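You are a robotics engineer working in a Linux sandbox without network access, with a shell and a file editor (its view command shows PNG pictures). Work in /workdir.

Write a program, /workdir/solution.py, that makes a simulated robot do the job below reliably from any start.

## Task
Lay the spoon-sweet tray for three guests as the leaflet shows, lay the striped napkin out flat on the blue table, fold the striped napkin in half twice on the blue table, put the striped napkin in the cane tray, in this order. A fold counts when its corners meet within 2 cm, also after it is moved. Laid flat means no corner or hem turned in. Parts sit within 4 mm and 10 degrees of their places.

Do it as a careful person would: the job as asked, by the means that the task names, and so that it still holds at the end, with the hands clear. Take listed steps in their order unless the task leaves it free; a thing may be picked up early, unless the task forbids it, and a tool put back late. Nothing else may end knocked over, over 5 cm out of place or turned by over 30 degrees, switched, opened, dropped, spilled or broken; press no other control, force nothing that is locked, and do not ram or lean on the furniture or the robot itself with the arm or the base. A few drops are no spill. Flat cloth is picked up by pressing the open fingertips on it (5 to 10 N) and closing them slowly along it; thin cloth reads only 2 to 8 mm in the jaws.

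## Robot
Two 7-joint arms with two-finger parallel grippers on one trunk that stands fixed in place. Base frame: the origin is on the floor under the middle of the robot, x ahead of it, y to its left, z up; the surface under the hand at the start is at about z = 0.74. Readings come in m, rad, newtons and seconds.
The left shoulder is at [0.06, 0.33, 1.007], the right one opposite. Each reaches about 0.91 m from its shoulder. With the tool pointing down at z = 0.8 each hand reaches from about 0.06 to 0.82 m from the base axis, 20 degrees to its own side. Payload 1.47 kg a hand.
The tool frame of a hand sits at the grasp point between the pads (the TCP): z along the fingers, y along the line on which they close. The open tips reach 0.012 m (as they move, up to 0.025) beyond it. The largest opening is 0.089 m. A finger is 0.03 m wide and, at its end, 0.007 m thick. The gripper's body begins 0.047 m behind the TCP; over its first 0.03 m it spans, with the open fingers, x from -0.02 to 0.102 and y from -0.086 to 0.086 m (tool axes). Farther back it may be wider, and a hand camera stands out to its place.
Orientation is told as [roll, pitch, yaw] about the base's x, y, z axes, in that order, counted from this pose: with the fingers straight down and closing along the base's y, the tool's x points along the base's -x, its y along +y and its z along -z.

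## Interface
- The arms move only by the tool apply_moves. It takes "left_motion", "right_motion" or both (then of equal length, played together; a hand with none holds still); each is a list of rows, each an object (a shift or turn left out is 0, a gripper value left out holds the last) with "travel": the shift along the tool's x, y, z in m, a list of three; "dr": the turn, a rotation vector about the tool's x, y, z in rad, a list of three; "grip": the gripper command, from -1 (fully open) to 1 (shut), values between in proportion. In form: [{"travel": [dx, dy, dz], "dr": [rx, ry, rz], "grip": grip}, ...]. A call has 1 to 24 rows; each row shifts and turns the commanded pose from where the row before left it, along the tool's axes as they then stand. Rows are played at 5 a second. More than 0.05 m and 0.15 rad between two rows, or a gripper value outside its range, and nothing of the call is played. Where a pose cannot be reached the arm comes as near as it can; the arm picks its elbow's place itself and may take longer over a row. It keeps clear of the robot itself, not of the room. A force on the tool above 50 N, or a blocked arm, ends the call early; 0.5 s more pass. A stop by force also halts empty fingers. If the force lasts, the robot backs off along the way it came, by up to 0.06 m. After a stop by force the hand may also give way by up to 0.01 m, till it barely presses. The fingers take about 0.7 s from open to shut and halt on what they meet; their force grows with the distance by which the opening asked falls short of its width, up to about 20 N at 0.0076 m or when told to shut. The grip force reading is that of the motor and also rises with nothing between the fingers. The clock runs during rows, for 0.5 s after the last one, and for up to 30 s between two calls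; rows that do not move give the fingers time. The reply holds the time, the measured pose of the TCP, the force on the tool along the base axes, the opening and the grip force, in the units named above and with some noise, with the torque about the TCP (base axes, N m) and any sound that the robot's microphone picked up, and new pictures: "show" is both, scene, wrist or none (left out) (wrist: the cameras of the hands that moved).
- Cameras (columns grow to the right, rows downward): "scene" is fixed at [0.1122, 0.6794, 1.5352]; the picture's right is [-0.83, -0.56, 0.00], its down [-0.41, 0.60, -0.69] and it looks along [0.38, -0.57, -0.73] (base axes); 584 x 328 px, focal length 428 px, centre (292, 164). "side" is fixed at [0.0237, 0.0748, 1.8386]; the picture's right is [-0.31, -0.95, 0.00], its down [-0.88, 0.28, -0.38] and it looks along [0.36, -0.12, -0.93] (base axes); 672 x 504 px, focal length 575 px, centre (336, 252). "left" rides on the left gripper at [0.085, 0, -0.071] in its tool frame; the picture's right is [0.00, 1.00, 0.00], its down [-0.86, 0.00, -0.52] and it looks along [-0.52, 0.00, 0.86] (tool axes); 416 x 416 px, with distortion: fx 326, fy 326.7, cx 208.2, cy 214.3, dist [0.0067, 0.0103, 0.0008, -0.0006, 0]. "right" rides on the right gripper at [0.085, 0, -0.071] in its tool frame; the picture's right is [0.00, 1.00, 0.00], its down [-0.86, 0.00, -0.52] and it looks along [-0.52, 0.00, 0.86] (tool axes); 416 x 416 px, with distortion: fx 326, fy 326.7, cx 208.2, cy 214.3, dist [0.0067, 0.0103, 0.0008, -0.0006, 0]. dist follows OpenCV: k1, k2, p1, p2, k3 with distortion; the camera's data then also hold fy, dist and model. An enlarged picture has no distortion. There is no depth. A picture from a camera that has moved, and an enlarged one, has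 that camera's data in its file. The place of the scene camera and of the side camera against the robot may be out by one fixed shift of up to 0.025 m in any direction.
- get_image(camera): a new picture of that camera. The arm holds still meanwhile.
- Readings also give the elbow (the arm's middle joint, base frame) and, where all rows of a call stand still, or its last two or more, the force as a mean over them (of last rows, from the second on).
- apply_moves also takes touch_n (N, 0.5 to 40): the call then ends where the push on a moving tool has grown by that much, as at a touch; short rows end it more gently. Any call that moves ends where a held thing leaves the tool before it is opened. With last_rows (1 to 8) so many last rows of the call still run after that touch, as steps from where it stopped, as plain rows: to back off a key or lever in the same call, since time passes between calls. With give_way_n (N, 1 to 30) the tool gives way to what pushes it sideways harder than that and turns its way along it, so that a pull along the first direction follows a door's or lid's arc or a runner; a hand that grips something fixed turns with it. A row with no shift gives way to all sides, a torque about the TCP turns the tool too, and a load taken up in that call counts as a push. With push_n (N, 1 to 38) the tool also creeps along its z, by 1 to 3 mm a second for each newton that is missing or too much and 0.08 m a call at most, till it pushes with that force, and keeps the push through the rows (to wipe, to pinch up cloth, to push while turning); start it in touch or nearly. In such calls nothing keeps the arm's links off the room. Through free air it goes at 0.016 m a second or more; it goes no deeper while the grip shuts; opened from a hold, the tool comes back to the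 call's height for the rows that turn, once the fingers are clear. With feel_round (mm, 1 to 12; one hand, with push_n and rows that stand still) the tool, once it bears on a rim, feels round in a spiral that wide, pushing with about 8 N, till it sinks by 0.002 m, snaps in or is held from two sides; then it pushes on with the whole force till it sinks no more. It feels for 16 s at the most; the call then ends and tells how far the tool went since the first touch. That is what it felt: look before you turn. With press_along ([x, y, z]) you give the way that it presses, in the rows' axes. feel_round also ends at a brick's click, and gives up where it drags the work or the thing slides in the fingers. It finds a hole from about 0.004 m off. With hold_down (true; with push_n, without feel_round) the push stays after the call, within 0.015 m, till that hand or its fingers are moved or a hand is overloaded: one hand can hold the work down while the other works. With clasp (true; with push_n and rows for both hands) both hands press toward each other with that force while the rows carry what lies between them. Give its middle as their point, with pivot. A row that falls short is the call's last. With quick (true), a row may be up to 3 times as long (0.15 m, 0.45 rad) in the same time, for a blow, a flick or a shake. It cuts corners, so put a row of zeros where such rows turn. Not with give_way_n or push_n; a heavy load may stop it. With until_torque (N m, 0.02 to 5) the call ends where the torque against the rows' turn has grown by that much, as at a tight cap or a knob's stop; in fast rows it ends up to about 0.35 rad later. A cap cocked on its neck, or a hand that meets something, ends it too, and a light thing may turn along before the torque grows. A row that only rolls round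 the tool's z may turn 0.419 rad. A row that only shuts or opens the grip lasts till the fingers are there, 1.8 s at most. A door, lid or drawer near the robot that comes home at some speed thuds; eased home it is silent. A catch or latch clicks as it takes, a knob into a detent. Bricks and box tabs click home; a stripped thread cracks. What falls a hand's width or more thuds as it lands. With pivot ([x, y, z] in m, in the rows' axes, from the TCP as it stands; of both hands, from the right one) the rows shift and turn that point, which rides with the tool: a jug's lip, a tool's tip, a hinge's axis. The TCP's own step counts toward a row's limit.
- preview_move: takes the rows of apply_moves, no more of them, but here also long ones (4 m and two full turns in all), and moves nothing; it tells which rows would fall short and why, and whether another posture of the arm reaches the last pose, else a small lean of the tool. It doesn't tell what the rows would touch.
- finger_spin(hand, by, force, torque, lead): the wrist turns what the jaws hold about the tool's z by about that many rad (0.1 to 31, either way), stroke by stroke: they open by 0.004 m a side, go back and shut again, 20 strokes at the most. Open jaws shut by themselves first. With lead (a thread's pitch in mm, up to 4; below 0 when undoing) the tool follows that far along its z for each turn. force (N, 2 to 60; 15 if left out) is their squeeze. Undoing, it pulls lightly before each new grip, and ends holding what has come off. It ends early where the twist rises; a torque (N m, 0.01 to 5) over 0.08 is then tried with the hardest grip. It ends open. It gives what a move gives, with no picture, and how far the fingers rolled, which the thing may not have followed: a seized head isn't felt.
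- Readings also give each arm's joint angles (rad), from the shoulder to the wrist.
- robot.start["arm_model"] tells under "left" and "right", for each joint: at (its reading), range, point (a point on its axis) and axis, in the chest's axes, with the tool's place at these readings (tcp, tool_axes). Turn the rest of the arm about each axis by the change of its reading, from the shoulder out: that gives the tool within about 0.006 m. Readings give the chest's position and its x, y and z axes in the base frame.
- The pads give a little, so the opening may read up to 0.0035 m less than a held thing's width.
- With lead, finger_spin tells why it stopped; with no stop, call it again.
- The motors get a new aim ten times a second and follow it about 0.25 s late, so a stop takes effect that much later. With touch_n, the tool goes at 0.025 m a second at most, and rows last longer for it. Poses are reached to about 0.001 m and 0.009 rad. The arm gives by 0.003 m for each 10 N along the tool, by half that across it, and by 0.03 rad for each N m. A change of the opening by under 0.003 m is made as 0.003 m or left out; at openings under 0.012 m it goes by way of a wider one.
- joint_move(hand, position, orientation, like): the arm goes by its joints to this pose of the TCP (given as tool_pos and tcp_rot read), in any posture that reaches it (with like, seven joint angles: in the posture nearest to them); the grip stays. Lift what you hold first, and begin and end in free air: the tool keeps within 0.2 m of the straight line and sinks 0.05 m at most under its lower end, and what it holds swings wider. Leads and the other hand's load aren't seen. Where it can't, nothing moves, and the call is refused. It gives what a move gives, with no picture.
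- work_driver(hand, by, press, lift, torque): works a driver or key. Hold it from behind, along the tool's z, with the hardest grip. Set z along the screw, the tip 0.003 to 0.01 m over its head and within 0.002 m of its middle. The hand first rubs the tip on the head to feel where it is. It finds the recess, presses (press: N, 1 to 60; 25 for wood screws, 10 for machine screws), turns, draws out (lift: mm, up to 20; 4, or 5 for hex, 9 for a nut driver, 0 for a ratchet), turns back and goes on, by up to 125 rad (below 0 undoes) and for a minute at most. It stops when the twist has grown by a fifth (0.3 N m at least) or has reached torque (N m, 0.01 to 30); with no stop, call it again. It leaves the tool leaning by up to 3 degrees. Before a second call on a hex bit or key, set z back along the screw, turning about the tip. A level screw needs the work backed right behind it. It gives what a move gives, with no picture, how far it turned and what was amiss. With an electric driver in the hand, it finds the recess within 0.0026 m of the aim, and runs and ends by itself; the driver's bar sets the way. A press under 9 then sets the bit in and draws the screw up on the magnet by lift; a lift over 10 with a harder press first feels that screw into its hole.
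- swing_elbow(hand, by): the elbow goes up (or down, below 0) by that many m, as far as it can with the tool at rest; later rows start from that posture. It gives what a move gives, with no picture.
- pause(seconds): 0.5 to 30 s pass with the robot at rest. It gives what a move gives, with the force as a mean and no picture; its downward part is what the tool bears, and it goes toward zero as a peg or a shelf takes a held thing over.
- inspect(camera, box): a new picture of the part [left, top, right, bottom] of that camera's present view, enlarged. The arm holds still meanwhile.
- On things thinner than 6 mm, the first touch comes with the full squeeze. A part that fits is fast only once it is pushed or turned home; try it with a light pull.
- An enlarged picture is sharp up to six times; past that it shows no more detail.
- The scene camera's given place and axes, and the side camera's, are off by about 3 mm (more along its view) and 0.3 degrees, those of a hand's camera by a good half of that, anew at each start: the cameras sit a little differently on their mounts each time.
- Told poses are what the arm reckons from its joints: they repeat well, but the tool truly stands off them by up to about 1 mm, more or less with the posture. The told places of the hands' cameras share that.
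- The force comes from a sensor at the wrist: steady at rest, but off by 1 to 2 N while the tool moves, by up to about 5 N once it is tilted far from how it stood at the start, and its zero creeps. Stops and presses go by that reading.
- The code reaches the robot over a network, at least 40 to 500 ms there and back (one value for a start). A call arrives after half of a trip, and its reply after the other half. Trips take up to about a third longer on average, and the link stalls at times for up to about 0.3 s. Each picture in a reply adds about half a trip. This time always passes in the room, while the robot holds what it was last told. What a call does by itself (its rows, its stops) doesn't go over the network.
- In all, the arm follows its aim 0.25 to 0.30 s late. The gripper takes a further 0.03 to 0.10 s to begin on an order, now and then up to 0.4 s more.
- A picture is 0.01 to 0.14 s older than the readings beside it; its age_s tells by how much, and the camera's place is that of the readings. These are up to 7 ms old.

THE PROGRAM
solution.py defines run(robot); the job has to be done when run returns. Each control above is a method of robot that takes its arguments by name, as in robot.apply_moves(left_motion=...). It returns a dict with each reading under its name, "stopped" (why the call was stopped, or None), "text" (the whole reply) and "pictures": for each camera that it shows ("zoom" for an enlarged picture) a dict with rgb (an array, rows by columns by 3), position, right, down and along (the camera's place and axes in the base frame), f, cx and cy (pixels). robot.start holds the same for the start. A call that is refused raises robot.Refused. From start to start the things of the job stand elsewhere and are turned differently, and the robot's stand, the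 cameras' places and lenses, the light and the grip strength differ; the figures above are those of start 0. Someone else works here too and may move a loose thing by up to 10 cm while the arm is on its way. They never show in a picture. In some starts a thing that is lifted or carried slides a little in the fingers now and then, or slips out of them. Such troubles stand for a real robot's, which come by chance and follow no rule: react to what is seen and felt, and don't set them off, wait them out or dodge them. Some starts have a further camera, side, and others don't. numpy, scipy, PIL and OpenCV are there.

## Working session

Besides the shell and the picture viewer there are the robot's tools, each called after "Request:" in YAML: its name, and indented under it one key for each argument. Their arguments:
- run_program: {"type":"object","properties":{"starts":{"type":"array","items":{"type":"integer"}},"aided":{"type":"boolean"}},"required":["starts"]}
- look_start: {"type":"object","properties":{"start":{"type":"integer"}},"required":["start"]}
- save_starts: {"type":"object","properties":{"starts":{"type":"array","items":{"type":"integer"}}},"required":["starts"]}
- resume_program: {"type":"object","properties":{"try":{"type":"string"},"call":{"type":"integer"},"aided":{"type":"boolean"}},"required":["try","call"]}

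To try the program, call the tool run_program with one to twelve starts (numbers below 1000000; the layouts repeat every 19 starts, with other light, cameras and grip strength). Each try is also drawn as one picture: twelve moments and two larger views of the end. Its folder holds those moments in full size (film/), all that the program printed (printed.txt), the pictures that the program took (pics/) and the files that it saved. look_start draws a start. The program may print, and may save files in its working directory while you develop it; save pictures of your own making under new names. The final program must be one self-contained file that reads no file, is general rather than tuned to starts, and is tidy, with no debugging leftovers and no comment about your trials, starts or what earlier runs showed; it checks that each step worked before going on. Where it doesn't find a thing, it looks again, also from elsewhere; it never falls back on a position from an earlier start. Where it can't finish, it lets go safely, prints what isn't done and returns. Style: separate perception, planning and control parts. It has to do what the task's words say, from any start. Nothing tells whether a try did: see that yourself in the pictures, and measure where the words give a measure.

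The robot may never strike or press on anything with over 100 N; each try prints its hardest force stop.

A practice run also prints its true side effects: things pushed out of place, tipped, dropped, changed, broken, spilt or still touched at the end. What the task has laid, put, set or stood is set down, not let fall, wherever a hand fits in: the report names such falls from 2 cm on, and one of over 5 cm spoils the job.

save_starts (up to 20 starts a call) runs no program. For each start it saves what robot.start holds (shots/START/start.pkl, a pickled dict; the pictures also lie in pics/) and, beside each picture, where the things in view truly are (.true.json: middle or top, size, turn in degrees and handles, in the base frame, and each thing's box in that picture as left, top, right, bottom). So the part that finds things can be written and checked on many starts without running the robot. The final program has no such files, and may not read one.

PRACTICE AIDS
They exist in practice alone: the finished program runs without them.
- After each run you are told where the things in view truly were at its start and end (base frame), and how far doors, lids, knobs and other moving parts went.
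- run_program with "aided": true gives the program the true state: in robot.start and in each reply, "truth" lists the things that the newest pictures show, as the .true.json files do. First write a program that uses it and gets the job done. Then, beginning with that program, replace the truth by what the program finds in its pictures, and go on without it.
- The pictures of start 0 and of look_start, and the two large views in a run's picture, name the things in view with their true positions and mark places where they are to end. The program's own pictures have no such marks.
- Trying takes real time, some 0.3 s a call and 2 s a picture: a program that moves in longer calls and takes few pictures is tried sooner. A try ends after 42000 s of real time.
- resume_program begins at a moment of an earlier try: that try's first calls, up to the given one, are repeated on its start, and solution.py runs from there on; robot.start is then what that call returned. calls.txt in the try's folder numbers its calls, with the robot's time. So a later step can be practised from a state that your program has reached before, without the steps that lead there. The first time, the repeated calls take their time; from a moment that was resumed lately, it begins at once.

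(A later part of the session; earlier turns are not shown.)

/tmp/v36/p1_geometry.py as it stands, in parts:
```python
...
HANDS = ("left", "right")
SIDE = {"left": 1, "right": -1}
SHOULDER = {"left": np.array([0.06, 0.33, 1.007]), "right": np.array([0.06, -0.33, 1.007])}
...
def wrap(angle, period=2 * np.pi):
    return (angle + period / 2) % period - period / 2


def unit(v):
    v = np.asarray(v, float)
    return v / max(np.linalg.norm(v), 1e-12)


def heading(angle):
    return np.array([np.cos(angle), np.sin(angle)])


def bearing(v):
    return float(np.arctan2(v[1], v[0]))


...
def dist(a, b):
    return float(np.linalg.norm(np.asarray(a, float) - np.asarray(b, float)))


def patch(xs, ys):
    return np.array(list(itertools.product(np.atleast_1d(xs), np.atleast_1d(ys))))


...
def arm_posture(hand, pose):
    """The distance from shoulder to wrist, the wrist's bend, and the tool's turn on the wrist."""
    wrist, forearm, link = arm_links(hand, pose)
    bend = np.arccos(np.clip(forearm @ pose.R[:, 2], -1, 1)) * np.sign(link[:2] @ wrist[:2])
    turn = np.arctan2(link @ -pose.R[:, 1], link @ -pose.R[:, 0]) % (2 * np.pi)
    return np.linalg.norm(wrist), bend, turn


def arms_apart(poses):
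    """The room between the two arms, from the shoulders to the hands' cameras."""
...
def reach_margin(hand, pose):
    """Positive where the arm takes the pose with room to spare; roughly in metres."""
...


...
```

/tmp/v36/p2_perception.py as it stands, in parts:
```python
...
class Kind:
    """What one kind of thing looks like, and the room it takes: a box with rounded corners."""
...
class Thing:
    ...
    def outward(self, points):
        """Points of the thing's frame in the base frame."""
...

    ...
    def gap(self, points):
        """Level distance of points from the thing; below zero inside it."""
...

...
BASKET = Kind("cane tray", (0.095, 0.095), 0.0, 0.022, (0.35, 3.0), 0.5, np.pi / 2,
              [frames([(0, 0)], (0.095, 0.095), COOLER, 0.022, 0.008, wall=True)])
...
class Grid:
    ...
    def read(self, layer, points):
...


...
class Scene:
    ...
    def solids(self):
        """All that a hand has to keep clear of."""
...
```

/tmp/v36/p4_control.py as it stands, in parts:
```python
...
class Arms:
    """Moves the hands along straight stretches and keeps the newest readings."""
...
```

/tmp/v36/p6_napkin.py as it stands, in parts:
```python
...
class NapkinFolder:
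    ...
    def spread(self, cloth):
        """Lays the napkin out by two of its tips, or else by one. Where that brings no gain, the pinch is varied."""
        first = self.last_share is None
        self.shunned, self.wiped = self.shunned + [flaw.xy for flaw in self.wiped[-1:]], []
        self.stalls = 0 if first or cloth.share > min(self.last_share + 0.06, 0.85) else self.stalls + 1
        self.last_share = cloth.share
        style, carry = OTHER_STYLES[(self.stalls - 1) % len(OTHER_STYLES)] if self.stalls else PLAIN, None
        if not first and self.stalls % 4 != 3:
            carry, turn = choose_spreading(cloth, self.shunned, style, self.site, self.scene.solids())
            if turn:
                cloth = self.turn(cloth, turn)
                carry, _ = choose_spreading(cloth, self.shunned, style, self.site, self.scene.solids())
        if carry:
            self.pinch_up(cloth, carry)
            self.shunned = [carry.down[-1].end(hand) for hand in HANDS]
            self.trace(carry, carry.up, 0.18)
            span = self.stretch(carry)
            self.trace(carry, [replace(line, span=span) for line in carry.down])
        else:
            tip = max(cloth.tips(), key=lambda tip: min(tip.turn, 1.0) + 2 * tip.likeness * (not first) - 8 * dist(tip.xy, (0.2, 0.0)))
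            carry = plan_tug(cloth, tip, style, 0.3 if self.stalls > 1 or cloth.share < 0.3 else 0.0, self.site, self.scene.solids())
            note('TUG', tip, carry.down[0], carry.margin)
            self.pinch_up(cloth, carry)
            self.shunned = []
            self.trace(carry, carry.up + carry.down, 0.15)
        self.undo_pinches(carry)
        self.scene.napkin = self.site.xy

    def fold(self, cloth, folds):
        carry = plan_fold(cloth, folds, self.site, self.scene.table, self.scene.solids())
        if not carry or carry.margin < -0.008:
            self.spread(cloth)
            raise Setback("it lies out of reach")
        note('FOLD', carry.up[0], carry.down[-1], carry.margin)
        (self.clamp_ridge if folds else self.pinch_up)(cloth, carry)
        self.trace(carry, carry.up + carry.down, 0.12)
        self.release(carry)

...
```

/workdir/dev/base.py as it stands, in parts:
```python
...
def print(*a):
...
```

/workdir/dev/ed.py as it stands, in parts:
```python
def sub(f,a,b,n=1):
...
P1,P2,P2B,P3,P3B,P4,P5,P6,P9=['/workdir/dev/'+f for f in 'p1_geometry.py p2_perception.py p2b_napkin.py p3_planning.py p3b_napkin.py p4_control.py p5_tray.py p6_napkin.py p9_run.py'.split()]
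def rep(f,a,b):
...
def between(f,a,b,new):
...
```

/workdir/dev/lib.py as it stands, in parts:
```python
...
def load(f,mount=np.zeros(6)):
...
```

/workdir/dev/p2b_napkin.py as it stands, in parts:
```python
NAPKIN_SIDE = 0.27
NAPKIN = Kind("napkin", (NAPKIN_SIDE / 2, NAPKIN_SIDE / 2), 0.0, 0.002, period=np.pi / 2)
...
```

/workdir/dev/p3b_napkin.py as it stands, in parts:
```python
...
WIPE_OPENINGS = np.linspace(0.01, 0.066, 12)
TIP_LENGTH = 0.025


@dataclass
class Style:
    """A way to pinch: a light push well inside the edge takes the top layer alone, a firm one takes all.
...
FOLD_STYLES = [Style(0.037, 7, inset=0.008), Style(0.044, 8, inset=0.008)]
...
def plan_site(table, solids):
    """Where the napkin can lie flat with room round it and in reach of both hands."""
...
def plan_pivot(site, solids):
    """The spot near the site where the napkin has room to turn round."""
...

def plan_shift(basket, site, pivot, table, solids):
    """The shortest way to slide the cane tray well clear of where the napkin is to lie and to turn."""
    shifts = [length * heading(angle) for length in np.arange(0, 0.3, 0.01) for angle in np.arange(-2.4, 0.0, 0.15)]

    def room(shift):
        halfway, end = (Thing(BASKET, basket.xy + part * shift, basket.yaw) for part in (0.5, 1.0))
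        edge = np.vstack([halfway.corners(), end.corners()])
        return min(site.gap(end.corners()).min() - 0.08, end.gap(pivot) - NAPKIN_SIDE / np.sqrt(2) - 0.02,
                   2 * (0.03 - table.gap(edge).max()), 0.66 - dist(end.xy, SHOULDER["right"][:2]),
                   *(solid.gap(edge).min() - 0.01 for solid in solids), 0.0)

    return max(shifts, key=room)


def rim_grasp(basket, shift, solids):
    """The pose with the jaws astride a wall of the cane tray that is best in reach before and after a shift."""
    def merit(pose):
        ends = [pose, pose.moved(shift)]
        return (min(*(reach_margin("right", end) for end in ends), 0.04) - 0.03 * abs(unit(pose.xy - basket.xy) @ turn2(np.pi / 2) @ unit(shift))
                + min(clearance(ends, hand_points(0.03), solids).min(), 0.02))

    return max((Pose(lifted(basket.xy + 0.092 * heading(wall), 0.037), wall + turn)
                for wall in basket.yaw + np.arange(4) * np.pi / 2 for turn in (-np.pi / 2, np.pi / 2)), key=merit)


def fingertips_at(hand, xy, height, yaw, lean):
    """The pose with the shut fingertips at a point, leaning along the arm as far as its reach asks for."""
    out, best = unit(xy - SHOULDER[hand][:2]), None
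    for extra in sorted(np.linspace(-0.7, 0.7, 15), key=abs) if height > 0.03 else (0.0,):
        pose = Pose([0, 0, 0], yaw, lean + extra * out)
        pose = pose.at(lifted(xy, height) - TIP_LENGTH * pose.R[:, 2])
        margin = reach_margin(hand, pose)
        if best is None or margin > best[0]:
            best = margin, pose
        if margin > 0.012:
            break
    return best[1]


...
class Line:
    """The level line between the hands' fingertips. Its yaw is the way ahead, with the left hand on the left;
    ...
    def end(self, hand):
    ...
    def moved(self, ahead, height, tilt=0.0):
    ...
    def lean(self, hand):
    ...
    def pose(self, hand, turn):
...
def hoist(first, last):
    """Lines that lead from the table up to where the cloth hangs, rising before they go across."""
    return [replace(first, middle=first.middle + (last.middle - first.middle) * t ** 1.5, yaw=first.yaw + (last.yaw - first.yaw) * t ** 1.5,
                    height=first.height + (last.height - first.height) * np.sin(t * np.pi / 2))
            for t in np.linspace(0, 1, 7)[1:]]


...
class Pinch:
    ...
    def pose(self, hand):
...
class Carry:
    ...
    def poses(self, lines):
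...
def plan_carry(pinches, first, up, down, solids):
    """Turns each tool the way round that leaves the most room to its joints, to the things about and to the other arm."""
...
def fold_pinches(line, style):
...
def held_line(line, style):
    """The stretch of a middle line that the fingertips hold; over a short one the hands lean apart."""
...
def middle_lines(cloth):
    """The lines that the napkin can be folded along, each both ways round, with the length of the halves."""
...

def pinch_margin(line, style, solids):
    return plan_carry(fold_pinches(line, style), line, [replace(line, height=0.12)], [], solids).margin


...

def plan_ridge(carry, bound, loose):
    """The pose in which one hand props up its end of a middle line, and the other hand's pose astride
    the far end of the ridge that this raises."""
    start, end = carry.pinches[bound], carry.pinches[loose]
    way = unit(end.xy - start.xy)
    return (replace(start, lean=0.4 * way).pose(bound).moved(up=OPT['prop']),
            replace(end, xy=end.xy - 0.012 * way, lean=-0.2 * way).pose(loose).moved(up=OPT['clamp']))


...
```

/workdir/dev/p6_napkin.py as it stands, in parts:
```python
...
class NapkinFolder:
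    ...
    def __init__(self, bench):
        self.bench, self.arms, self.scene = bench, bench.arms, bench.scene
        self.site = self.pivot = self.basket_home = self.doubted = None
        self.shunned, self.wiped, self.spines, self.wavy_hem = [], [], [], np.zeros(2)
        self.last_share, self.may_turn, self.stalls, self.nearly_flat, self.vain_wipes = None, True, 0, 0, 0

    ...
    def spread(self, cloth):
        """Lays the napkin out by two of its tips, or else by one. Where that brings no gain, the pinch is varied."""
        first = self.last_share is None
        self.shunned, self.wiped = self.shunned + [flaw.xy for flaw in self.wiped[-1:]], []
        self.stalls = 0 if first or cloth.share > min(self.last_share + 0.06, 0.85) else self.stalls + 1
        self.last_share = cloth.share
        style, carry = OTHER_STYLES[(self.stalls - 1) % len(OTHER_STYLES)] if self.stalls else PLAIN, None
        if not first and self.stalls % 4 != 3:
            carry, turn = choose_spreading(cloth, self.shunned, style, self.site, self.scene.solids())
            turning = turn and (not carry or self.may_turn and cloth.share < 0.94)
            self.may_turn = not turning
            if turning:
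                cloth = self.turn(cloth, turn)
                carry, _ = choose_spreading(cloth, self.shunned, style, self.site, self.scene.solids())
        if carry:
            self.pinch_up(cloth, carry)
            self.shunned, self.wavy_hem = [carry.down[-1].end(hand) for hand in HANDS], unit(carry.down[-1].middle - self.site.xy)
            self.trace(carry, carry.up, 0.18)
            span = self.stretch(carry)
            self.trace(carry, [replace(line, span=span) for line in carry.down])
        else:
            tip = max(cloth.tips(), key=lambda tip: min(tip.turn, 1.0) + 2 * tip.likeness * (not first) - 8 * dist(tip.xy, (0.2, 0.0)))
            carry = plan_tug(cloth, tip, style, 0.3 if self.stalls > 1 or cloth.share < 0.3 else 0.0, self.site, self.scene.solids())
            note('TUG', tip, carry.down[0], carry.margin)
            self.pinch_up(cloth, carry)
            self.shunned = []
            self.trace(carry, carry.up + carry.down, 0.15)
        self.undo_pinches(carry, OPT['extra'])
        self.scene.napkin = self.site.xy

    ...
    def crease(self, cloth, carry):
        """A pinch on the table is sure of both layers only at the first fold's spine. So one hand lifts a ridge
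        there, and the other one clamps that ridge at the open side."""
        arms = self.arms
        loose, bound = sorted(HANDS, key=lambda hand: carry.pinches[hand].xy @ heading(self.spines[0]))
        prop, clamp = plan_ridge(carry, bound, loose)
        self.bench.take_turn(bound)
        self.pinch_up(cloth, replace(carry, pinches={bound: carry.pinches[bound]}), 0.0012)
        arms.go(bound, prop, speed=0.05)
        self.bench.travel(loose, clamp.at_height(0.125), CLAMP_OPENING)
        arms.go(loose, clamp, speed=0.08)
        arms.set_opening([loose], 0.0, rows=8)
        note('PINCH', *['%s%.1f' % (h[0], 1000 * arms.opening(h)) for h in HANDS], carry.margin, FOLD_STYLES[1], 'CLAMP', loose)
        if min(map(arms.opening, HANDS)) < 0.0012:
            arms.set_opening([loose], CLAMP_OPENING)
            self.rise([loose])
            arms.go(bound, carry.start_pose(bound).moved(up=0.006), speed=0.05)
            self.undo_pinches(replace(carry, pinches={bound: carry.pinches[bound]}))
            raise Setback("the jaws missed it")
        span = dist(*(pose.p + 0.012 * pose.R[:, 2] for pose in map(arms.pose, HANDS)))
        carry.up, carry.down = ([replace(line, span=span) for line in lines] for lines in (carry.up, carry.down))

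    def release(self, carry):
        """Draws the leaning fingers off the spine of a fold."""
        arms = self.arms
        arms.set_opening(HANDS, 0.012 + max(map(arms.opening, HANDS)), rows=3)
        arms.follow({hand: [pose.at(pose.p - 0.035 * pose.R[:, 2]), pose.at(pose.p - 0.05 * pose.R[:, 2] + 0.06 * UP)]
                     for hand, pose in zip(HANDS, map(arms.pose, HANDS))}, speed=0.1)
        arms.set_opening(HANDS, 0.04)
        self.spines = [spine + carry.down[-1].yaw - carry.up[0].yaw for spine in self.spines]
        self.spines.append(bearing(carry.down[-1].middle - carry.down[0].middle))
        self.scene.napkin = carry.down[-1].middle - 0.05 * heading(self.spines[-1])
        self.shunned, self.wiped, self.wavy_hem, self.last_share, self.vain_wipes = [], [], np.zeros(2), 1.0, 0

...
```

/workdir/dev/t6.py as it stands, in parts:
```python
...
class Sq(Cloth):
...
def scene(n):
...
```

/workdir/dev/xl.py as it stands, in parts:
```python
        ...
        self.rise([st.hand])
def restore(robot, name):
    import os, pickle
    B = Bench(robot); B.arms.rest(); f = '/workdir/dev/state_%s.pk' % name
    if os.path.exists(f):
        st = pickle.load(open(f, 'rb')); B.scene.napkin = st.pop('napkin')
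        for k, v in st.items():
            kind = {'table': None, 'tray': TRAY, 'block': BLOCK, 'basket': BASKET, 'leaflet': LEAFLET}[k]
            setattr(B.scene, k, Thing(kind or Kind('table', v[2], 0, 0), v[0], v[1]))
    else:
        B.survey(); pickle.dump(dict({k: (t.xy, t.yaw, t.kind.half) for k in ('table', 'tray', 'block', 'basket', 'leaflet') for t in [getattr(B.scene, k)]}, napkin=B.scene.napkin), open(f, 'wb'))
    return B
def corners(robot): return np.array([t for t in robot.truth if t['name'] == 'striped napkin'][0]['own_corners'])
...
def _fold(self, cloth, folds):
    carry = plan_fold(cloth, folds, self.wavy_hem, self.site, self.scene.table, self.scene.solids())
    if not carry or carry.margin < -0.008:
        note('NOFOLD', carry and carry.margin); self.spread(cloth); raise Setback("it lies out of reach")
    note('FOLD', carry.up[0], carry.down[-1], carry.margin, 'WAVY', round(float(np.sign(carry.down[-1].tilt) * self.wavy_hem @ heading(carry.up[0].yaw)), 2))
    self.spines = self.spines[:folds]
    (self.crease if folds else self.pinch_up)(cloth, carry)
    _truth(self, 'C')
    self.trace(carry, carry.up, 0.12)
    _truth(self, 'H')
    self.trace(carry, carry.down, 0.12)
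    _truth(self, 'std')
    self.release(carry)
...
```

```bash
cd /workdir/dev; python3 - <<'E'
from ed import *
rep(P3B,'''                    height=first.height + (last.height - first.height) * np.sin(t * np.pi / 2))''',
'''                    height=first.height + (last.height - first.height) * np.sin(t * np.pi / 2), tilt=last.tilt * t)''')
rep(P3B,'''@dataclass
class Pinch:''','''def over_edge(table, last, length, aside=0.0):
    """Lines along which cloth of a length is lowered beyond the table's near edge and drawn up over it.
    Its hem then never meets the table end on, and what was bent under is pulled straight."""
    yaw = last.yaw + wrap(table.yaw - last.yaw, np.pi / 2)
    track = last.middle - np.outer(np.arange(0, 0.6, 0.002), heading((yaw + last.yaw) / 2 + aside))
    edge, radius = replace(last, middle=track[np.argmax(table.gap(track) > 0)], yaw=yaw), length - 0.035
    return [edge.moved(-0.025, length + 0.02, -LEAN), edge.moved(-0.025, radius, -LEAN),
            *(edge.moved(radius * np.sin(angle), radius * np.cos(angle), -LEAN) for angle in (0.4, 0.9)),
            last.moved(-0.035, 0.035, last.tilt), last.moved(0, last.height + 0.012, last.tilt), last]


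def room_along(lines, solids):
    """The least distance from the solids of cloth that hangs or trails from a row of lines."""
    across = np.array([np.linspace(line.end("left"), line.end("right"), 10) for line in lines])
    return min(solid.gap(np.linspace(across[:-1], across[1:], 8)).min() for solid in solids)


def advances(first, last):
    """Whether both hands draw the cloth on from one line to the other."""
    return min((last.end(hand) - first.end(hand)) @ heading(line.yaw) for hand in HANDS for line in (first, last)) > 0


@dataclass
class Pinch:''')
rep(P3B,'TIP_LENGTH = 0.025\n','TIP_LENGTH = 0.025\nLEAN = 0.5\n')
between(P3B,'def pinch_margin','def plan_ridge','''def lifting(first, height):
    """The lines through which a middle line goes straight up; over a short one the hands first lean well apart."""
    return [replace(first, height=0.03, splay=5 * first.splay), replace(first, height=height)]


def pinch_margin(line, style, solids):
    return plan_carry(fold_pinches(line, style), line, lifting(line, 0.12), [], solids).margin


def plan_fold(cloth, folds, site, table, solids):
    """Both hands pinch up the ends of a middle line, let the halves hang together, and draw them over the table's edge
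    to where both hands can take the next middle line."""
    style, options, best = FOLD_STYLES[folds], [], None
    for line, length in middle_lines(cloth):
        first = held_line(line, style)
        if abs(wrap(first.yaw - site.yaw / 2)) < 2.2 and pinch_margin(first, style, solids) > -0.005:
            options += [(first, length, *choice) for choice in itertools.product(
                np.linspace(-0.75, 0.75, 7), patch(np.arange(-0.12, 0.07, 0.03), np.arange(-0.03, 0.16, 0.03)))]

    def cost(first, length, yaw, shift):
        return abs(wrap(first.yaw)) + 2 * abs(yaw) + 10 * dist(shift, (-0.03, 0.03))

    for first, length, yaw, shift in sorted(options, key=lambda option: cost(*option)):
        middle, hanging = Line(site.xy + shift, first.yaw + wrap(yaw - first.yaw), first.span - 0.003, splay=first.splay), length - style.opening / 2
        half = Thing(Kind("napkin", (length / 2, first.span / 2 + style.inset), 0.0, 0.0), middle.middle, middle.yaw)
        down = over_edge(table, middle.moved(hanging - length / 2, 0.008, -LEAN), hanging)
        up = lifting(first, hanging + 0.026)
        up += hoist(up[-1], replace(down[0], height=up[-1].height))[1::2]
        margin = min(-table.gap(half.corners()).max() - 0.01, room_along(down, solids) - 0.015, room_along(up[2:], solids) + 0.01,
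                     *(solid.gap(half.corners()).min() - 0.01 for solid in solids))
        if not advances(down[3], down[4]) or best and margin <= best.margin:
            continue
        if folds == 0:
            lines = [held_line(Line(half.xy, half.yaw + turn, length), FOLD_STYLES[1]) for turn in (-np.pi / 2, np.pi / 2)]
            margin = min(margin, max(pinch_margin(line, FOLD_STYLES[1], solids) for line in lines) - 0.003)
        if best and margin <= best.margin:
            continue
        carry = plan_carry(fold_pinches(first, style), first, up, down[1:], solids)
        carry.margin = min(carry.margin, margin)
        if best is None or carry.margin > best.margin:
            best = carry
        if best.margin > 0.006:
            break
    return best


''')
rep(P6,'plan_fold(cloth, folds, self.wavy_hem, self.site,','plan_fold(cloth, folds, self.site,')
rep(P6,'for lines in (carry.up, carry.down))','for lines in (carry.up[1:], carry.down))')
rep(P6,"self.spines.append(bearing(carry.down[-1].middle - carry.down[0].middle))","self.spines.append(carry.down[-1].yaw)")
rep(P6,"self.shunned, self.wiped, self.spines, self.wavy_hem = [], [], [], np.zeros(2)","self.shunned, self.wiped, self.spines = [], [], []")
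rep(P6,"self.shunned, self.wavy_hem = [carry.down[-1].end(hand) for hand in HANDS], unit(carry.down[-1].middle - self.site.xy)","self.shunned = [carry.down[-1].end(hand) for hand in HANDS]")
rep(P6,"self.shunned, self.wiped, self.wavy_hem, self.last_share, self.vain_wipes = [], [], np.zeros(2), 1.0, 0","self.shunned, self.wiped, self.last_share, self.vain_wipes = [], [], 1.0, 0")
s=open('xl.py').read().replace('self.wavy_hem, self.site','self.site').replace(", 'WAVY', round(float(np.sign(carry.down[-1].tilt) * self.wavy_hem @ heading(carry.up[0].yaw)), 2)","")
s=s[s.index('def restore'):]
open('xl.py','w').write(s)
E
cat > t51.py <<'E'
from t6 import *
import time
for n in sorted(L):
    S=scene(n); others=[s for s in S.solids() if s is not S.basket]; site=plan_site(S.table,others); pv=plan_pivot(site,others); S.basket.xy=S.basket.xy+plan_shift(S.basket,site,pv,S.table,others)
    t0=time.time(); c1=plan_fold(Sq(site,0.135),0,site,S.table,S.solids()); t1=time.time()
    l=c1.down[-1]; half=Thing(NAPKIN,l.moved(-(0.1165-0.0675),0).middle,l.yaw)
    c2=plan_fold(Sq(half,np.array([0.069,0.137])),1,site,S.table,S.solids()); t2=time.time()
    ex=lambda c:max(dist(p.lean,ln.lean(h)) for h,P in c.poses(c.up+c.down).items() for p,ln in zip(P,c.up+c.down))
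    print(n,'site',site.xy,'%.2f'%site.yaw,'| F1 y%.2f'%c1.up[0].yaw,c1.down[0].middle,'->',l.middle,'%.2f m%.0f ex%.1f %.1fs'%(l.yaw,1000*c1.margin,ex(c1),t1-t0),'| F2',*(('y%.2f'%c2.up[0].yaw,c2.down[0].middle,'->',c2.down[-1].middle,'%.2f m%.0f ex%.1f %.1fs'%(c2.down[-1].yaw,1000*c2.margin,ex(c2),t2-t1)) if c2 else ['none']))
E
OMP_NUM_THREADS=1 python3 t51.py 2>&1 | sed 's/0\.\([0-9][0-9]\)[0-9]*/.\1/g'
```

```text
0 site [ .44 -.24 ] .50 | F1 y.50 [ .21 -.33] -> [ .48 -.23] .75 m5 ex0.0 8.6s | F2 y-.82 [ .21 -.21  ] -> [ .43 -.21  ] -.00 m8 ex0.1 0.1s
1 site [ .49 -.14] -.00 | F1 y-.00 [ .31 -.22] -> [ .56 -.14] .75 m-1 ex0.0 5.9s | F2 y-.82 [ .31 -.11 ] -> [ .51 -.11 ] .00 m3 ex0.1 6.1s
2 site [ .46 -.18] .15 | F1 y.15 [ .26 -.28] -> [ .53 -.18] .75 m1 ex0.0 3.2s | F2 y-.82 [ .26 -.15 ] -> [ .48 -.15 ] .00 m4 ex0.1 8.0s
3 site [ .48 -.07] .15 | F1 y.15 [ .26 -.04] -> [ .47 -.09] -.50 m0 ex0.0 8.8s | F2 y1.07 [ .26 -.04 ] -> [ .50 -.04 ] .00 m-29 ex0.0 10.5s
4 site [ .49 -.15] -.00 | F1 y-.00 [ .31 -.24] -> [ .56 -.15] .75 m1 ex0.0 5.2s | F2 y-.82 [ .31 -.12 ] -> [ .51 -.12 ] .00 m4 ex0.1 5.5s
5 site [ .44 -.24 ] .50 | F1 y.50 [ .16 -.35] -> [ .48 -.23] .75 m5 ex0.0 11.2s | F2 y-.82 [ .16 -.21  ] -> [ .43 -.21  ] -.00 m8 ex0.1 0.1s
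6 site [ .52 -.20] .25 | F1 y.25 [ .31 -.22] -> [ .55 -.14] .75 m-0 ex0.0 3.6s | F2 y-.82 [ .31 -.18] -> [ .53 -.16] .25 m3 ex0.1 7.4s
7 site [ .52 -.14] .20 | F1 y.20 [ .31 -.22] -> [ .55 -.13] .75 m-1 ex0.0 2.8s | F2 y-.82 [ .31 -.11  ] -> [ .50 -.11  ] .00 m2 ex0.0 5.5s
8 site [ .49 -0.1  ] -.00 | F1 y-.00 [ .31 -.04] -> [ .51 -.02] .25 m-2 ex0.0 9.0s | F2 y-1.32 [ .31 -.05] -> [ .51 -.08] -.25 m-29 ex0.0 10.1s
9 site [ .42 -.27] .55 | F1 y.55 [ .16 -.36] -> [ .43 -.26] .75 m8 ex0.0 7.2s | F2 y-.82 [ .16 -.24 ] -> [ .41 -.24 ] .00 m11 ex0.1 0.1s
10 site [ .44 -.24 ] .50 | F1 y.50 [ .16 -.06] -> [ .37 -.11] -.50 m4 ex0.0 12.8s | F2 y1.07 [ .16 -.24  ] -> [ .46 -.24  ] .00 m-29 ex0.1 12.5s
11 site [ .41 -.29] .50 | F1 y.50 [ .16 -.36 ] -> [ .45 -.25] .75 m8 ex0.0 3.7s | F2 y-.82 [ .16 -.26 ] -> [ .40 -.26 ] -.00 m9 ex0.1 0.1s
12 site [ .48  -.15] .30 | F1 y-1.27 [ .26 -.25] -> [ .54 -.15] .75 m-0 ex0.1 7.0s | F2 y-.82 [ .26 -.12 ] -> [ .49 -.12 ] .00 m3 ex0.1 8.4s
13 site [ .40 -.30] .50 | F1 y.50 [ .16 -.35] -> [ .46 -.24] .75 m6 ex0.0 3.7s | F2 y-.82 [ .16 -.24 ] -> [ .42 -.24 ] -.00 m7 ex0.1 0.2s
14 site [ .48 -.11] .25 | F1 y.25 [ .16 -.04 ] -> [ .41 -.10] -.50 m2 ex0.0 7.0s | F2 y1.07 [ .16 -.05] -> [ .53 -.09] -.25 m-29 ex0.1 11.7s
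15 site [ .54  -.29] .65 | F1 y.65 [ .31 -.25  ] -> [ .54 -.16] .75 m1 ex0.0 6.1s | F2 y-.82 [ .31 -.24] -> [ .49 -.22] .25 m4 ex0.1 10.1s
16 site [ .48 -.16] .30 | F1 y.30 [ .26 -.25] -> [ .54 -.15] .75 m-0 ex0.0 4.5s | F2 y-.82 [ .26 -.13  ] -> [ .49 -.13  ] .00 m3 ex0.1 6.1s
17 site [ .44 -.24] .50 | F1 y.50 [ .16 -.15 ] -> [ .40 -.15 ] .00 m2 ex0.0 9.5s | F2 y-1.57 [ .16 -.32] -> [ .45 -.25] .50 m-29 ex0.0 13.5s
18 site [ .49 -.31] .60 | F1 y.60 [ .26 -.30] -> [ .50 -.22] .75 m3 ex0.0 6.7s | F2 y-.82 [ .26 -.31] -> [ .50 -.26] .50 m6 ex0.2 2.1s
```

```bash
cd /workdir/dev; cat > t50.py <<'E'
from t6 import *
def marg(line):
    best=-9
    for tl,tr in itertools.product((np.pi/2,-np.pi/2),repeat=2):
        P={'left':line.pose('left',tl),'right':line.pose('right',tr)}
        m=[reach_margin('left',P['left']),reach_margin('right',P['right']),arms_apart(P)-0.004]
        if min(m)>best: best=min(m); bm=m
    return best,int(np.argmin(bm))
for splay,h in ((0.06,0.0),(0.3,0.03),(0.06,0.12)):
  print('splay',splay,h)
  for x in (0.36,0.42,0.48):
    for y in (-0.05,-0.15,-0.25):
        print(x,y,*['%4.0f%s'%(1000*m,'LRA'[k]) for yaw in (-1.9,-1.57,-1.3,-1.07,-0.82,0,0.82,1.07,1.3,1.57,1.9) for m,k in [marg(Line(np.array([x,y]),yaw,0.121,h,0,splay))]])
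E
OMP_NUM_THREADS=1 python3 t50.py
```

```text
splay 0.06 0.0
0.36 -0.05  -21A   -3A   13R   -0R  -26A   17R  -15L   16A    2A  -14A  -28A
0.36 -0.15  -15A    6A    4R  -26A   -5R   16R   -2L    1A  -12A  -25A  -34A
0.36 -0.25  -10A   -4R  -26A   -4R    5R   17R   -3A  -16A  -26A  -33A  -36A
0.42 -0.05  -31A   -8A    9A  -13R  -23R   24R  -26A    5L   -2A  -17A  -35A
0.42 -0.15  -26A    1A   -8R  -26A    5R   21R  -13L   -2A  -15A  -27A  -38A
0.42 -0.25  -30L  -12L  -26A    5R   11R   21R   -4L  -16A  -26A  -34A  -36A
0.48 -0.05  -41A  -12A    5A  -24R  -14R   31R  -26A   -6L   -5A  -21A  -44A
0.48 -0.15  -38A   -3A  -17R  -22R   11R   28R  -23L   -4A  -17A  -31A  -44A
0.48 -0.25  -66L  -50L  -32L  -16L    3L   28R  -12L  -17A  -27A  -39A  -40A
splay 0.3 0.03
0.36 -0.05   32R   16R    2R   -6R  -16R   15L   -8L    2L   13L   27L   40A
0.36 -0.15   22R    6R   -6R   -6R   -6R   16L    3L   14L   25L   27A   -7A
0.36 -0.25  -50L  -35R  -68R  -35R  -27R   23L   18L   29L    3A  -28A  -39A
0.42 -0.05   29R   13R   -0R   -7R   -9R   22L   -7L    0L   11L   25L   37A
0.42 -0.15  -11L    1R   -6R   -7R   -5R   24L    5L   14L   25L   40L   15A
0.42 -0.25  -86L  -55L  -22L   -6R    5R   32L   20L   30L   32A    5A   -0A
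0.48 -0.05   11L   12R   -1R   -9R   -6R   31L   -2L    2L   11L   25L   30A
0.48 -0.15  -53L  -27L   -8R   -9R   -2R   33L    9L   16L   26L   41L   20A
0.48 -0.25 -125L  -95L  -64L  -34L    1L   42L   25L   33L   45L   21A   16A
splay 0.06 0.12
0.36 -0.05  -30A   -2A   16A    2R  -26A   32A    1L   15L    4A  -12A  -22A
0.36 -0.15  -20A    7A    1R  -26A   -7R   32L   -1L    4A  -10A  -31A  -53A
0.36 -0.25  -16A    0R  -26A   -2R   31R   21L    8L  -14A  -33A  -50A  -57A
0.42 -0.05  -40A   -7A   11A   -1R   -1R   32A   -3L    6L   -1A  -20A  -50A
0.42 -0.15  -31A    2A    1R   -4R    3R   32A   -7L    0A  -13A  -23A  -58A
0.42 -0.25  -24A    4R    8R    3R   29L   29L   -1L  -15A  -34A  -53A  -57A
0.48 -0.05  -51A  -14A    7R    4R    2R   32A    5L   -3L   -4A  -29A  -59A
0.48 -0.15  -37A   -8A   -1R   -1R   11R   32A  -12L    9L  -19A  -38A  -63A
0.48 -0.25  -27A    1R    2R    6R   19L   32A   -9L  -17A  -26A  -57A  -56A
```

```bash
cd /workdir/dev; python3 - <<'E'
from ed import *
between(P3B,'def plan_shift','def rim_grasp','''def plan_shift(basket, site, pivot, table, solids):
    """The shortest way to slide the cane tray well clear of where the napkin is to lie, to turn,
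    and to come over the table's edge."""
    shifts = [length * heading(angle) for length in np.arange(0, 0.36, 0.01) for angle in np.arange(-2.4, 0.5, 0.15)]
    ramp = np.linspace(*(line.end("right") for line in over_edge(table, Line(site.outward((0.05, 0)), 0.75, NAPKIN_SIDE), 0.12)[1::5]), 12)

    def room(shift):
        halfway, end = (Thing(BASKET, basket.xy + part * shift, basket.yaw) for part in (0.5, 1.0))
        edge = np.vstack([halfway.corners(), end.corners()])
        return min(site.gap(end.corners()).min() - 0.07, end.gap(pivot) - NAPKIN_SIDE / np.sqrt(2) - 0.02, end.gap(ramp).min() - 0.045,
                   2 * (0.03 - table.gap(edge).max()), 0.66 - dist(end.xy, SHOULDER["right"][:2]),
                   *(solid.gap(edge).min() - 0.01 for solid in solids), 0.0)

    return max(shifts, key=room)


''')
between(P3B,'def pinch_margin','def plan_ridge','''def pinch_margin(line, style, table, solids):
    """The room that is left to hands that pinch up a middle line and turn it to the table's edge."""
    level = Line(line.middle, line.yaw - wrap(line.yaw), line.span, 0.12, -LEAN, line.splay)
    up = lifting(line, level.height)
    return plan_carry(fold_pinches(line, style), line, up + hoist(up[-1], over_edge(table, level, 0.1)[0])[1::2], [], solids).margin


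def plan_fold(cloth, folds, site, table, solids):
    """Both hands pinch up the ends of a middle line, let the halves hang together, and draw them over the table's edge.
    The first fold swings round on the table, so that both hands can take the next middle line."""
    style, options, best = FOLD_STYLES[folds], [], None
    for line, length in middle_lines(cloth):
        first = held_line(line, style)
        if abs(wrap(first.yaw)) < 2.2 and pinch_margin(first, style, table, solids) > -0.012:
            options += [(first, length, *choice) for choice in itertools.product(
                (0.0, 0.25, -0.25) if folds else (0.8, 1.0, 0.6), patch(np.arange(-0.12, 0.07, 0.03), np.arange(-0.03, 0.16, 0.03)), (0.0, -0.2))]

    def cost(first, length, yaw, shift, aside):
        return abs(wrap(first.yaw)) + 2 * abs(yaw - 0.8 * (not folds)) + 10 * dist(shift, (-0.03, 0.03)) - aside

    for first, length, yaw, shift, aside in sorted(options, key=lambda option: cost(*option)):
        middle, hanging = Line(site.xy + shift, first.yaw + wrap(yaw - first.yaw), first.span - 0.003, splay=first.splay), length - style.opening / 2
        half = Thing(Kind("napkin", (length / 2, first.span / 2 + style.inset), 0.0, 0.0), middle.middle, middle.yaw)
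        down = over_edge(table, middle.moved(hanging - length / 2, 0.008, -LEAN), hanging, aside)
        up = lifting(first, hanging + 0.026)
        up += hoist(up[-1], replace(down[0], height=up[-1].height))[1::2]
        margin = min(-table.gap(half.corners()).max() - 0.01, room_along(down, solids) - 0.015, room_along(up[2:], solids) + 0.01,
                     *(solid.gap(half.corners()).min() - 0.01 for solid in solids))
        if not advances(down[3], down[4]) or best and margin <= best.margin:
            continue
        if folds == 0:
            line = held_line(Line(half.xy, half.yaw - np.pi / 2, length), FOLD_STYLES[1])
            margin = min(margin, pinch_margin(line, FOLD_STYLES[1], table, solids))
        if best and margin <= best.margin:
            continue
        carry = plan_carry(fold_pinches(first, style), first, up, down[1:], solids)
        carry.margin = min(carry.margin, margin)
        if best is None or carry.margin > best.margin:
            best = carry
        if best.margin > 0.003:
            break
    return best


''')
E
sed -i 's/S.basket.xy=S.basket.xy+plan_shift(S.basket,site,pv,S.table,others)/sh=plan_shift(S.basket,site,pv,S.table,others); S.basket.xy=S.basket.xy+sh/; s/print(n,.site.,site.xy/print(n,"sh",sh,"site",site.xy/' t51.py
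OMP_NUM_THREADS=1 python3 t51.py 2>&1 | sed 's/0\.\([0-9][0-9]\)[0-9]*/.\1/g'
```

```text
0 sh [ .02 -.12] site [ .44 -.24 ] .50 | F1 y.50 [ .21 -.31] -> [ .45 -.24] .60 m-0 ex0.0 7.7s | F2 y-.97 [ .21 -.21  ] -> [ .46 -.21  ] .00 m-0 ex0.1 9.4s
1 sh [-.00 -.08] site [ .49 -.14] -.00 | F1 y1.57 [ .31 -.20] -> [ .53  -.14] .60 m-5 ex0.0 6.7s | F2 y-.97 [ .31 -.11 ] -> [ .51 -.11 ] .00 m-5 ex0.3 6.9s
2 sh [-.00 -.09] site [ .46 -.18] .15 | F1 y.15 [ .26 -.25] -> [ .50 -.19] .60 m-4 ex0.0 4.3s | F2 y-.97 [ .26 -.15 ] -> [ .48 -.15 ] .00 m-4 ex0.3 7.8s
3 sh [-.01 -.01] site [ .48 -.07] .15 | F1 y-4.56 [ .26  -.10] -> [ .49 -.04] -5.68 m-29 ex0.0 9.1s | F2 none
4 sh [-.02 -.04] site [ .49 -.15] -.00 | F1 y-.00 [ .31 -.21] -> [ .53  -.15] .60 m-5 ex0.0 4.1s | F2 y-.97 [ .31 -.12 ] -> [ .51 -.12 ] .00 m-5 ex0.3 6.0s
5 sh [ .21 -.14] site [ .44 -.24 ] .50 | F1 y.50 [ .16 -.32] -> [ .45 -.24] .60 m-0 ex0.0 21.3s | F2 y-.97 [ .16 -.21  ] -> [ .46 -.21  ] .00 m-0 ex0.1 11.7s
6 sh [ .01  -.04] site [ .52 -.20] .25 | F1 y.25 [ .31 -.23] -> [ .53 -.17] .60 m-4 ex0.0 3.2s | F2 y-.97 [ .31 -.14 ] -> [ .51 -.14 ] -.00 m-4 ex0.3 9.5s
7 sh [-.02 -.05] site [ .52 -.14] .20 | F1 y.20 [ .31 -.21 ] -> [ .56 -.14] .60 m-4 ex0.0 1.9s | F2 y-.97 [ .31 -.11  ] -> [ .53 -.11  ] .00 m-4 ex0.3 6.1s
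8 sh [ .00 -.11] site [ .49 -0.1  ] -.00 | F1 y1.57 [ .33 -.33] -> [ 0.5   -.06] .80 m-27 ex0.2 7.8s | F2 y-.77 [ .31 -.07  ] -> [ .51 -.07  ] .00 m-4 ex0.3 8.2s
9 sh [ .06 -.11] site [ .42 -.27] .55 | F1 y.55 [ .16 -.32] -> [ .43 -.24] .60 m1 ex0.0 8.9s | F2 y-.97 [ .16 -.24 ] -> [ .41 -.24 ] .00 m1 ex0.1 10.8s
10 sh [ .03 -.16] site [ .44 -.24 ] .50 | F1 y.50 [ .16 -.32] -> [ .45 -.24] .60 m-0 ex0.0 8.4s | F2 y-.97 [ .16 -.21  ] -> [ .46 -.21  ] .00 m-0 ex0.1 12.0s
11 sh [ .01 -.07] site [ .41 -.29] .50 | F1 y.50 [ .16 -.31] -> [ .45 -.23] .60 m-1 ex0.0 2.5s | F2 y-.97 [ .16 -.26 ] -> [ .40 -.26 ] .00 m-1 ex0.1 9.9s
12 sh [-.01 -.16] site [ .48  -.15] .30 | F1 y.30 [ .26 -.23] -> [ .55 -.15] .60 m-4 ex0.0 4.4s | F2 y-.97 [ .26 -.12 ] -> [ .49 -.12 ] .00 m-4 ex0.3 9.4s
13 sh [ .13  -.12] site [ .40 -.30] .50 | F1 y.50 [ .16 -.32] -> [ .44 -.25] .60 m1 ex0.0 6.1s | F2 y-.97 [ .16 -.27 ] -> [ .39 -.27 ] .00 m1 ex0.1 6.9s
14 sh [ .04 -.21] site [ .48 -.11] .25 | F1 y.25 [ .16 -.12] -> [ .49 -.02] .60 m-29 ex0.0 6.1s | F2 none
15 sh [-.01 -.13] site [ .54  -.29] .65 | F1 y.65 [ .31 -.23] -> [ .52 -.17] .60 m-4 ex0.0 3.9s | F2 y-.97 [ .31 -.20 ] -> [ .46 -.20 ] .00 m-4 ex0.3 10.8s
16 sh [ .03 -.10] site [ .48 -.16] .30 | F1 y.30 [ .26 -.24] -> [ .55 -.16] .60 m-4 ex0.0 5.5s | F2 y-.97 [ .26 -.13  ] -> [ .49 -.13  ] .00 m-5 ex0.3 5.7s
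17 sh [-.01 -.13] site [ .44 -.24] .50 | F1 y.50 [ .16 -.33] -> [ .45 -.25] .60 m1 ex0.0 7.7s | F2 y-.97 [ .16 -.21 ] -> [ .43 -.21 ] -.00 m1 ex0.1 10.6s
18 sh [ .00 -.09] site [ .49 -.31] .60 | F1 y.60 [ .26  -.28] -> [ .47 -.22] .60 m-2 ex0.0 5.7s | F2 y-.97 [ .26 -.22 ] -> [ .45 -.22 ] -.00 m-2 ex0.1 10.6s
```

```bash
cd /workdir/dev; python3 - <<'E'
from ed import *
between(P3B,'def lifting','def pinch_margin','')
rep(P3B,'''    level = Line(line.middle, line.yaw - wrap(line.yaw), line.span, 0.12, -LEAN, line.splay)
    up = lifting(line, level.height)
    return plan_carry(fold_pinches(line, style), line, up + hoist(up[-1], over_edge(table, level, 0.1)[0])[1::2], [], solids).margin
''','''    raised = replace(line, height=0.14)
    beyond = over_edge(table, replace(line, yaw=line.yaw - wrap(line.yaw)), 0.12)[0]
    return plan_carry(fold_pinches(line, style), line, [raised, *hoist(raised, beyond)[1::2]], [], solids).margin
''')
rep(P3B,'''        up = lifting(first, hanging + 0.026)
        up += hoist(up[-1], replace(down[0], height=up[-1].height))[1::2]
''','''        raised = replace(first, height=down[0].height)
        up = [raised, *hoist(raised, down[0])[1::2]]
''')
rep(P3B,"room_along(up[2:], solids)","room_along(up[1:], solids)")
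rep(P3B,"tilt=last.tilt * t)","tilt=last.tilt * t ** 1.5)")
rep(P3B,"lean=-0.2 * way","lean=-0.12 * way")
rep(P3B,"        if margin > 0.012:\n            break","        if margin > 0.008:\n            break")
rep(P6,'for lines in (carry.up[1:], carry.down))','for lines in (carry.up, carry.down))')
E
OMP_NUM_THREADS=1 python3 t51.py 2>&1 | sed 's/0\.\([0-9][0-9]\)[0-9]*/.\1/g'
```

```text
0 sh [ .02 -.12] site [ .44 -.24 ] .50 | F1 y.50 [ .21 -.28] -> [ .45 -.21] .60 m10 ex0.0 1.6s | F2 y-.97 [ .21 -.21  ] -> [ .43 -.21  ] .00 m10 ex0.0 0.2s
1 sh [-.00 -.08] site [ .49 -.14] -.00 | F1 y-.00 [ .31 -.21] -> [ .56  -.14] .60 m1 ex0.0 5.3s | F2 y-.97 [ .31 -.11 ] -> [ .51 -.11 ] .00 m1 ex0.3 6.5s
2 sh [-.00 -.09] site [ .46 -.18] .15 | F1 y.15 [ .26 -.25] -> [ .50 -.19] .60 m8 ex0.0 1.7s | F2 y-.97 [ .26 -.15 ] -> [ .48 -.15 ] .00 m8 ex0.2 0.1s
3 sh [-.01 -.01] site [ .48 -.07] .15 | F1 y-1.42 [ .28 -.27] -> [.49 .05] .80 m-29 ex0.2 9.4s | F2 none
4 sh [-.02 -.04] site [ .49 -.15] -.00 | F1 y-.00 [ .31 -.22] -> [ .56  -.15] .60 m4 ex0.0 1.5s | F2 y-.97 [ .31 -.12 ] -> [ .51 -.12 ] -.00 m4 ex0.3 0.1s
5 sh [ .21 -.14] site [ .44 -.24 ] .50 | F1 y.50 [ .16 -.29] -> [ .45 -.21] .60 m10 ex0.0 2.8s | F2 y-.97 [ .16 -.21  ] -> [ .43 -.21  ] .00 m10 ex0.0 0.2s
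6 sh [ .01  -.04] site [ .52 -.20] .25 | F1 y.25 [ .31 -.23] -> [ .53 -.17] .60 m6 ex0.0 1.1s | F2 y-.97 [ .31 -.18] -> [ .53 -.16] .25 m3 ex0.3 0.6s
7 sh [-.02 -.05] site [ .52 -.14] .20 | F1 y.20 [ .31 -.21 ] -> [ .56 -.14] .60 m-1 ex0.0 1.6s | F2 y-.97 [ .31 -.11  ] -> [ .50 -.11  ] .00 m-0 ex0.3 4.6s
8 sh [ .00 -.11] site [ .49 -0.1  ] -.00 | F1 y1.57 [ .33 -.34] -> [ .53  -.03] .80 m-20 ex0.1 6.7s | F2 y-.77 [ .31 -.07  ] -> [ .51 -.07  ] .00 m-1 ex0.3 6.7s
9 sh [ .06 -.11] site [ .42 -.27] .55 | F1 y.55 [ .16 -.29] -> [ .43 -.21] .60 m9 ex0.0 0.7s | F2 y-.97 [ .16 -.24 ] -> [ .41 -.24 ] -.00 m9 ex0.0 0.2s
10 sh [ .03 -.16] site [ .44 -.24 ] .50 | F1 y.50 [ .16 -.29] -> [ .45 -.21] .60 m10 ex0.0 0.9s | F2 y-.97 [ .16 -.21  ] -> [ .43 -.21  ] .00 m10 ex0.0 0.2s
11 sh [ .01 -.07] site [ .41 -.29] .50 | F1 y.50 [ .16 -.30] -> [ .42 -.23] .60 m9 ex0.0 0.5s | F2 y-.97 [ .16 -.26 ] -> [ .40 -.26 ] .00 m9 ex0.0 0.2s
12 sh [-.01 -.16] site [ .48  -.15] .30 | F1 y.30 [ .26 -.23] -> [ .55 -.15] .60 m3 ex0.0 3.7s | F2 y-.97 [ .26 -.12 ] -> [ .49 -.12 ] .00 m3 ex0.3 8.0s
13 sh [ .13  -.12] site [ .40 -.30] .50 | F1 y.50 [ .16 -.32] -> [ .41 -.25] .60 m9 ex0.0 0.7s | F2 y-.97 [ .16 -.27 ] -> [ .39 -.27 ] .00 m5 ex0.0 0.2s
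14 sh [ .04 -.21] site [ .48 -.11] .25 | F1 y.25 [ .16 -.12] -> [ .49 -.02] .60 m-29 ex0.0 5.4s | F2 none
15 sh [-.01 -.13] site [ .54  -.29] .65 | F1 y.65 [ .31 -.24] -> [ .55 -.17] .60 m5 ex0.0 1.5s | F2 y-.97 [ .31 -.24] -> [ .49 -.22] .25 m5 ex0.3 4.7s
16 sh [ .03 -.10] site [ .48 -.16] .30 | F1 y.30 [ .26 -.24] -> [ .55 -.16] .60 m4 ex0.0 3.0s | F2 y-.97 [ .26 -.13  ] -> [ .49 -.13  ] .00 m4 ex0.3 0.1s
17 sh [-.01 -.13] site [ .44 -.24] .50 | F1 y.50 [ .16 -.27] -> [ .45 -.19] .60 m4 ex0.0 0.7s | F2 y-.97 [ .16 -.21 ] -> [ .43 -.21 ] .00 m4 ex0.3 0.2s
18 sh [ .00 -.09] site [ .49 -.31] .60 | F1 y.60 [ .26  -.28] -> [ .47 -.22] .60 m4 ex0.0 1.8s | F2 y-.97 [ .26 -.26] -> [ .48 -.24] .25 m4 ex0.1 2.3s
```

```bash
cd /workdir/dev; cat > t52.py <<'E'
from lib import *
R=[]
for f in glob.glob('/workdir/runs/054*/c*.pkl')[::2]:
    p=pickle.load(open(f,'rb'))
    if '_truth' not in p['chain']: continue
    class Q: start=p['readings']
    A=Arms(Q)
    for h in HANDS:
        j=p['readings'][h+'_joint angles']; s,b,t=arm_posture(h,A.pose(h)); R.append((SIDE[h],t-np.pi,j[6]*SIDE[h],j[2],j[4],b))
R=np.array(R)
for s in (1,-1):
    r=R[R[:,0]==s]; e=wrap(r[:,2]-r[:,1]); print(s,len(r),np.percentile(e,[0,5,25,50,75,95,100]))
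    print(r[np.argsort(-np.abs(r[:,2]))[:8],1:])
E
OMP_NUM_THREADS=1 python3 t52.py
```

```text
1 51 [-0.708  -0.5939 -0.3471  0.1191  0.2167  0.4112  0.4661]
[[ 2.5501  1.96    1.595   0.899   0.8732]
 [ 1.9161  1.375   1.925   1.241   0.8167]
 [ 1.812   1.318   1.998   1.169   0.8717]
 [ 0.9011  1.312   0.712  -0.6     0.6208]
 [ 0.9144  1.183   0.822  -0.93    0.9918]
 [ 0.9771  1.154   0.541  -0.745   1.4647]
 [ 0.9662  1.103   0.365  -0.627   1.1335]
 [ 1.001   1.07    0.208  -0.463   1.5309]]
-1 51 [-0.8901 -0.6846 -0.2198 -0.1192 -0.0258  0.1097  0.5377]
[[-2.2181 -2.152   0.84    0.218   0.3453]
 [-2.0834 -2.098   1.073   0.122   0.3592]
 [-1.696  -1.806   0.3    -0.157   0.4858]
 [-1.5059 -1.742   0.473  -0.325   0.5234]
 [-1.5783 -1.707   0.34   -0.182   0.4851]
 [-2.2217 -1.684   0.536   0.524   1.3891]
 [-1.686  -1.684  -0.01   -0.002   0.4804]
 [-1.5139 -1.583   0.143  -0.086   0.534 ]]
```

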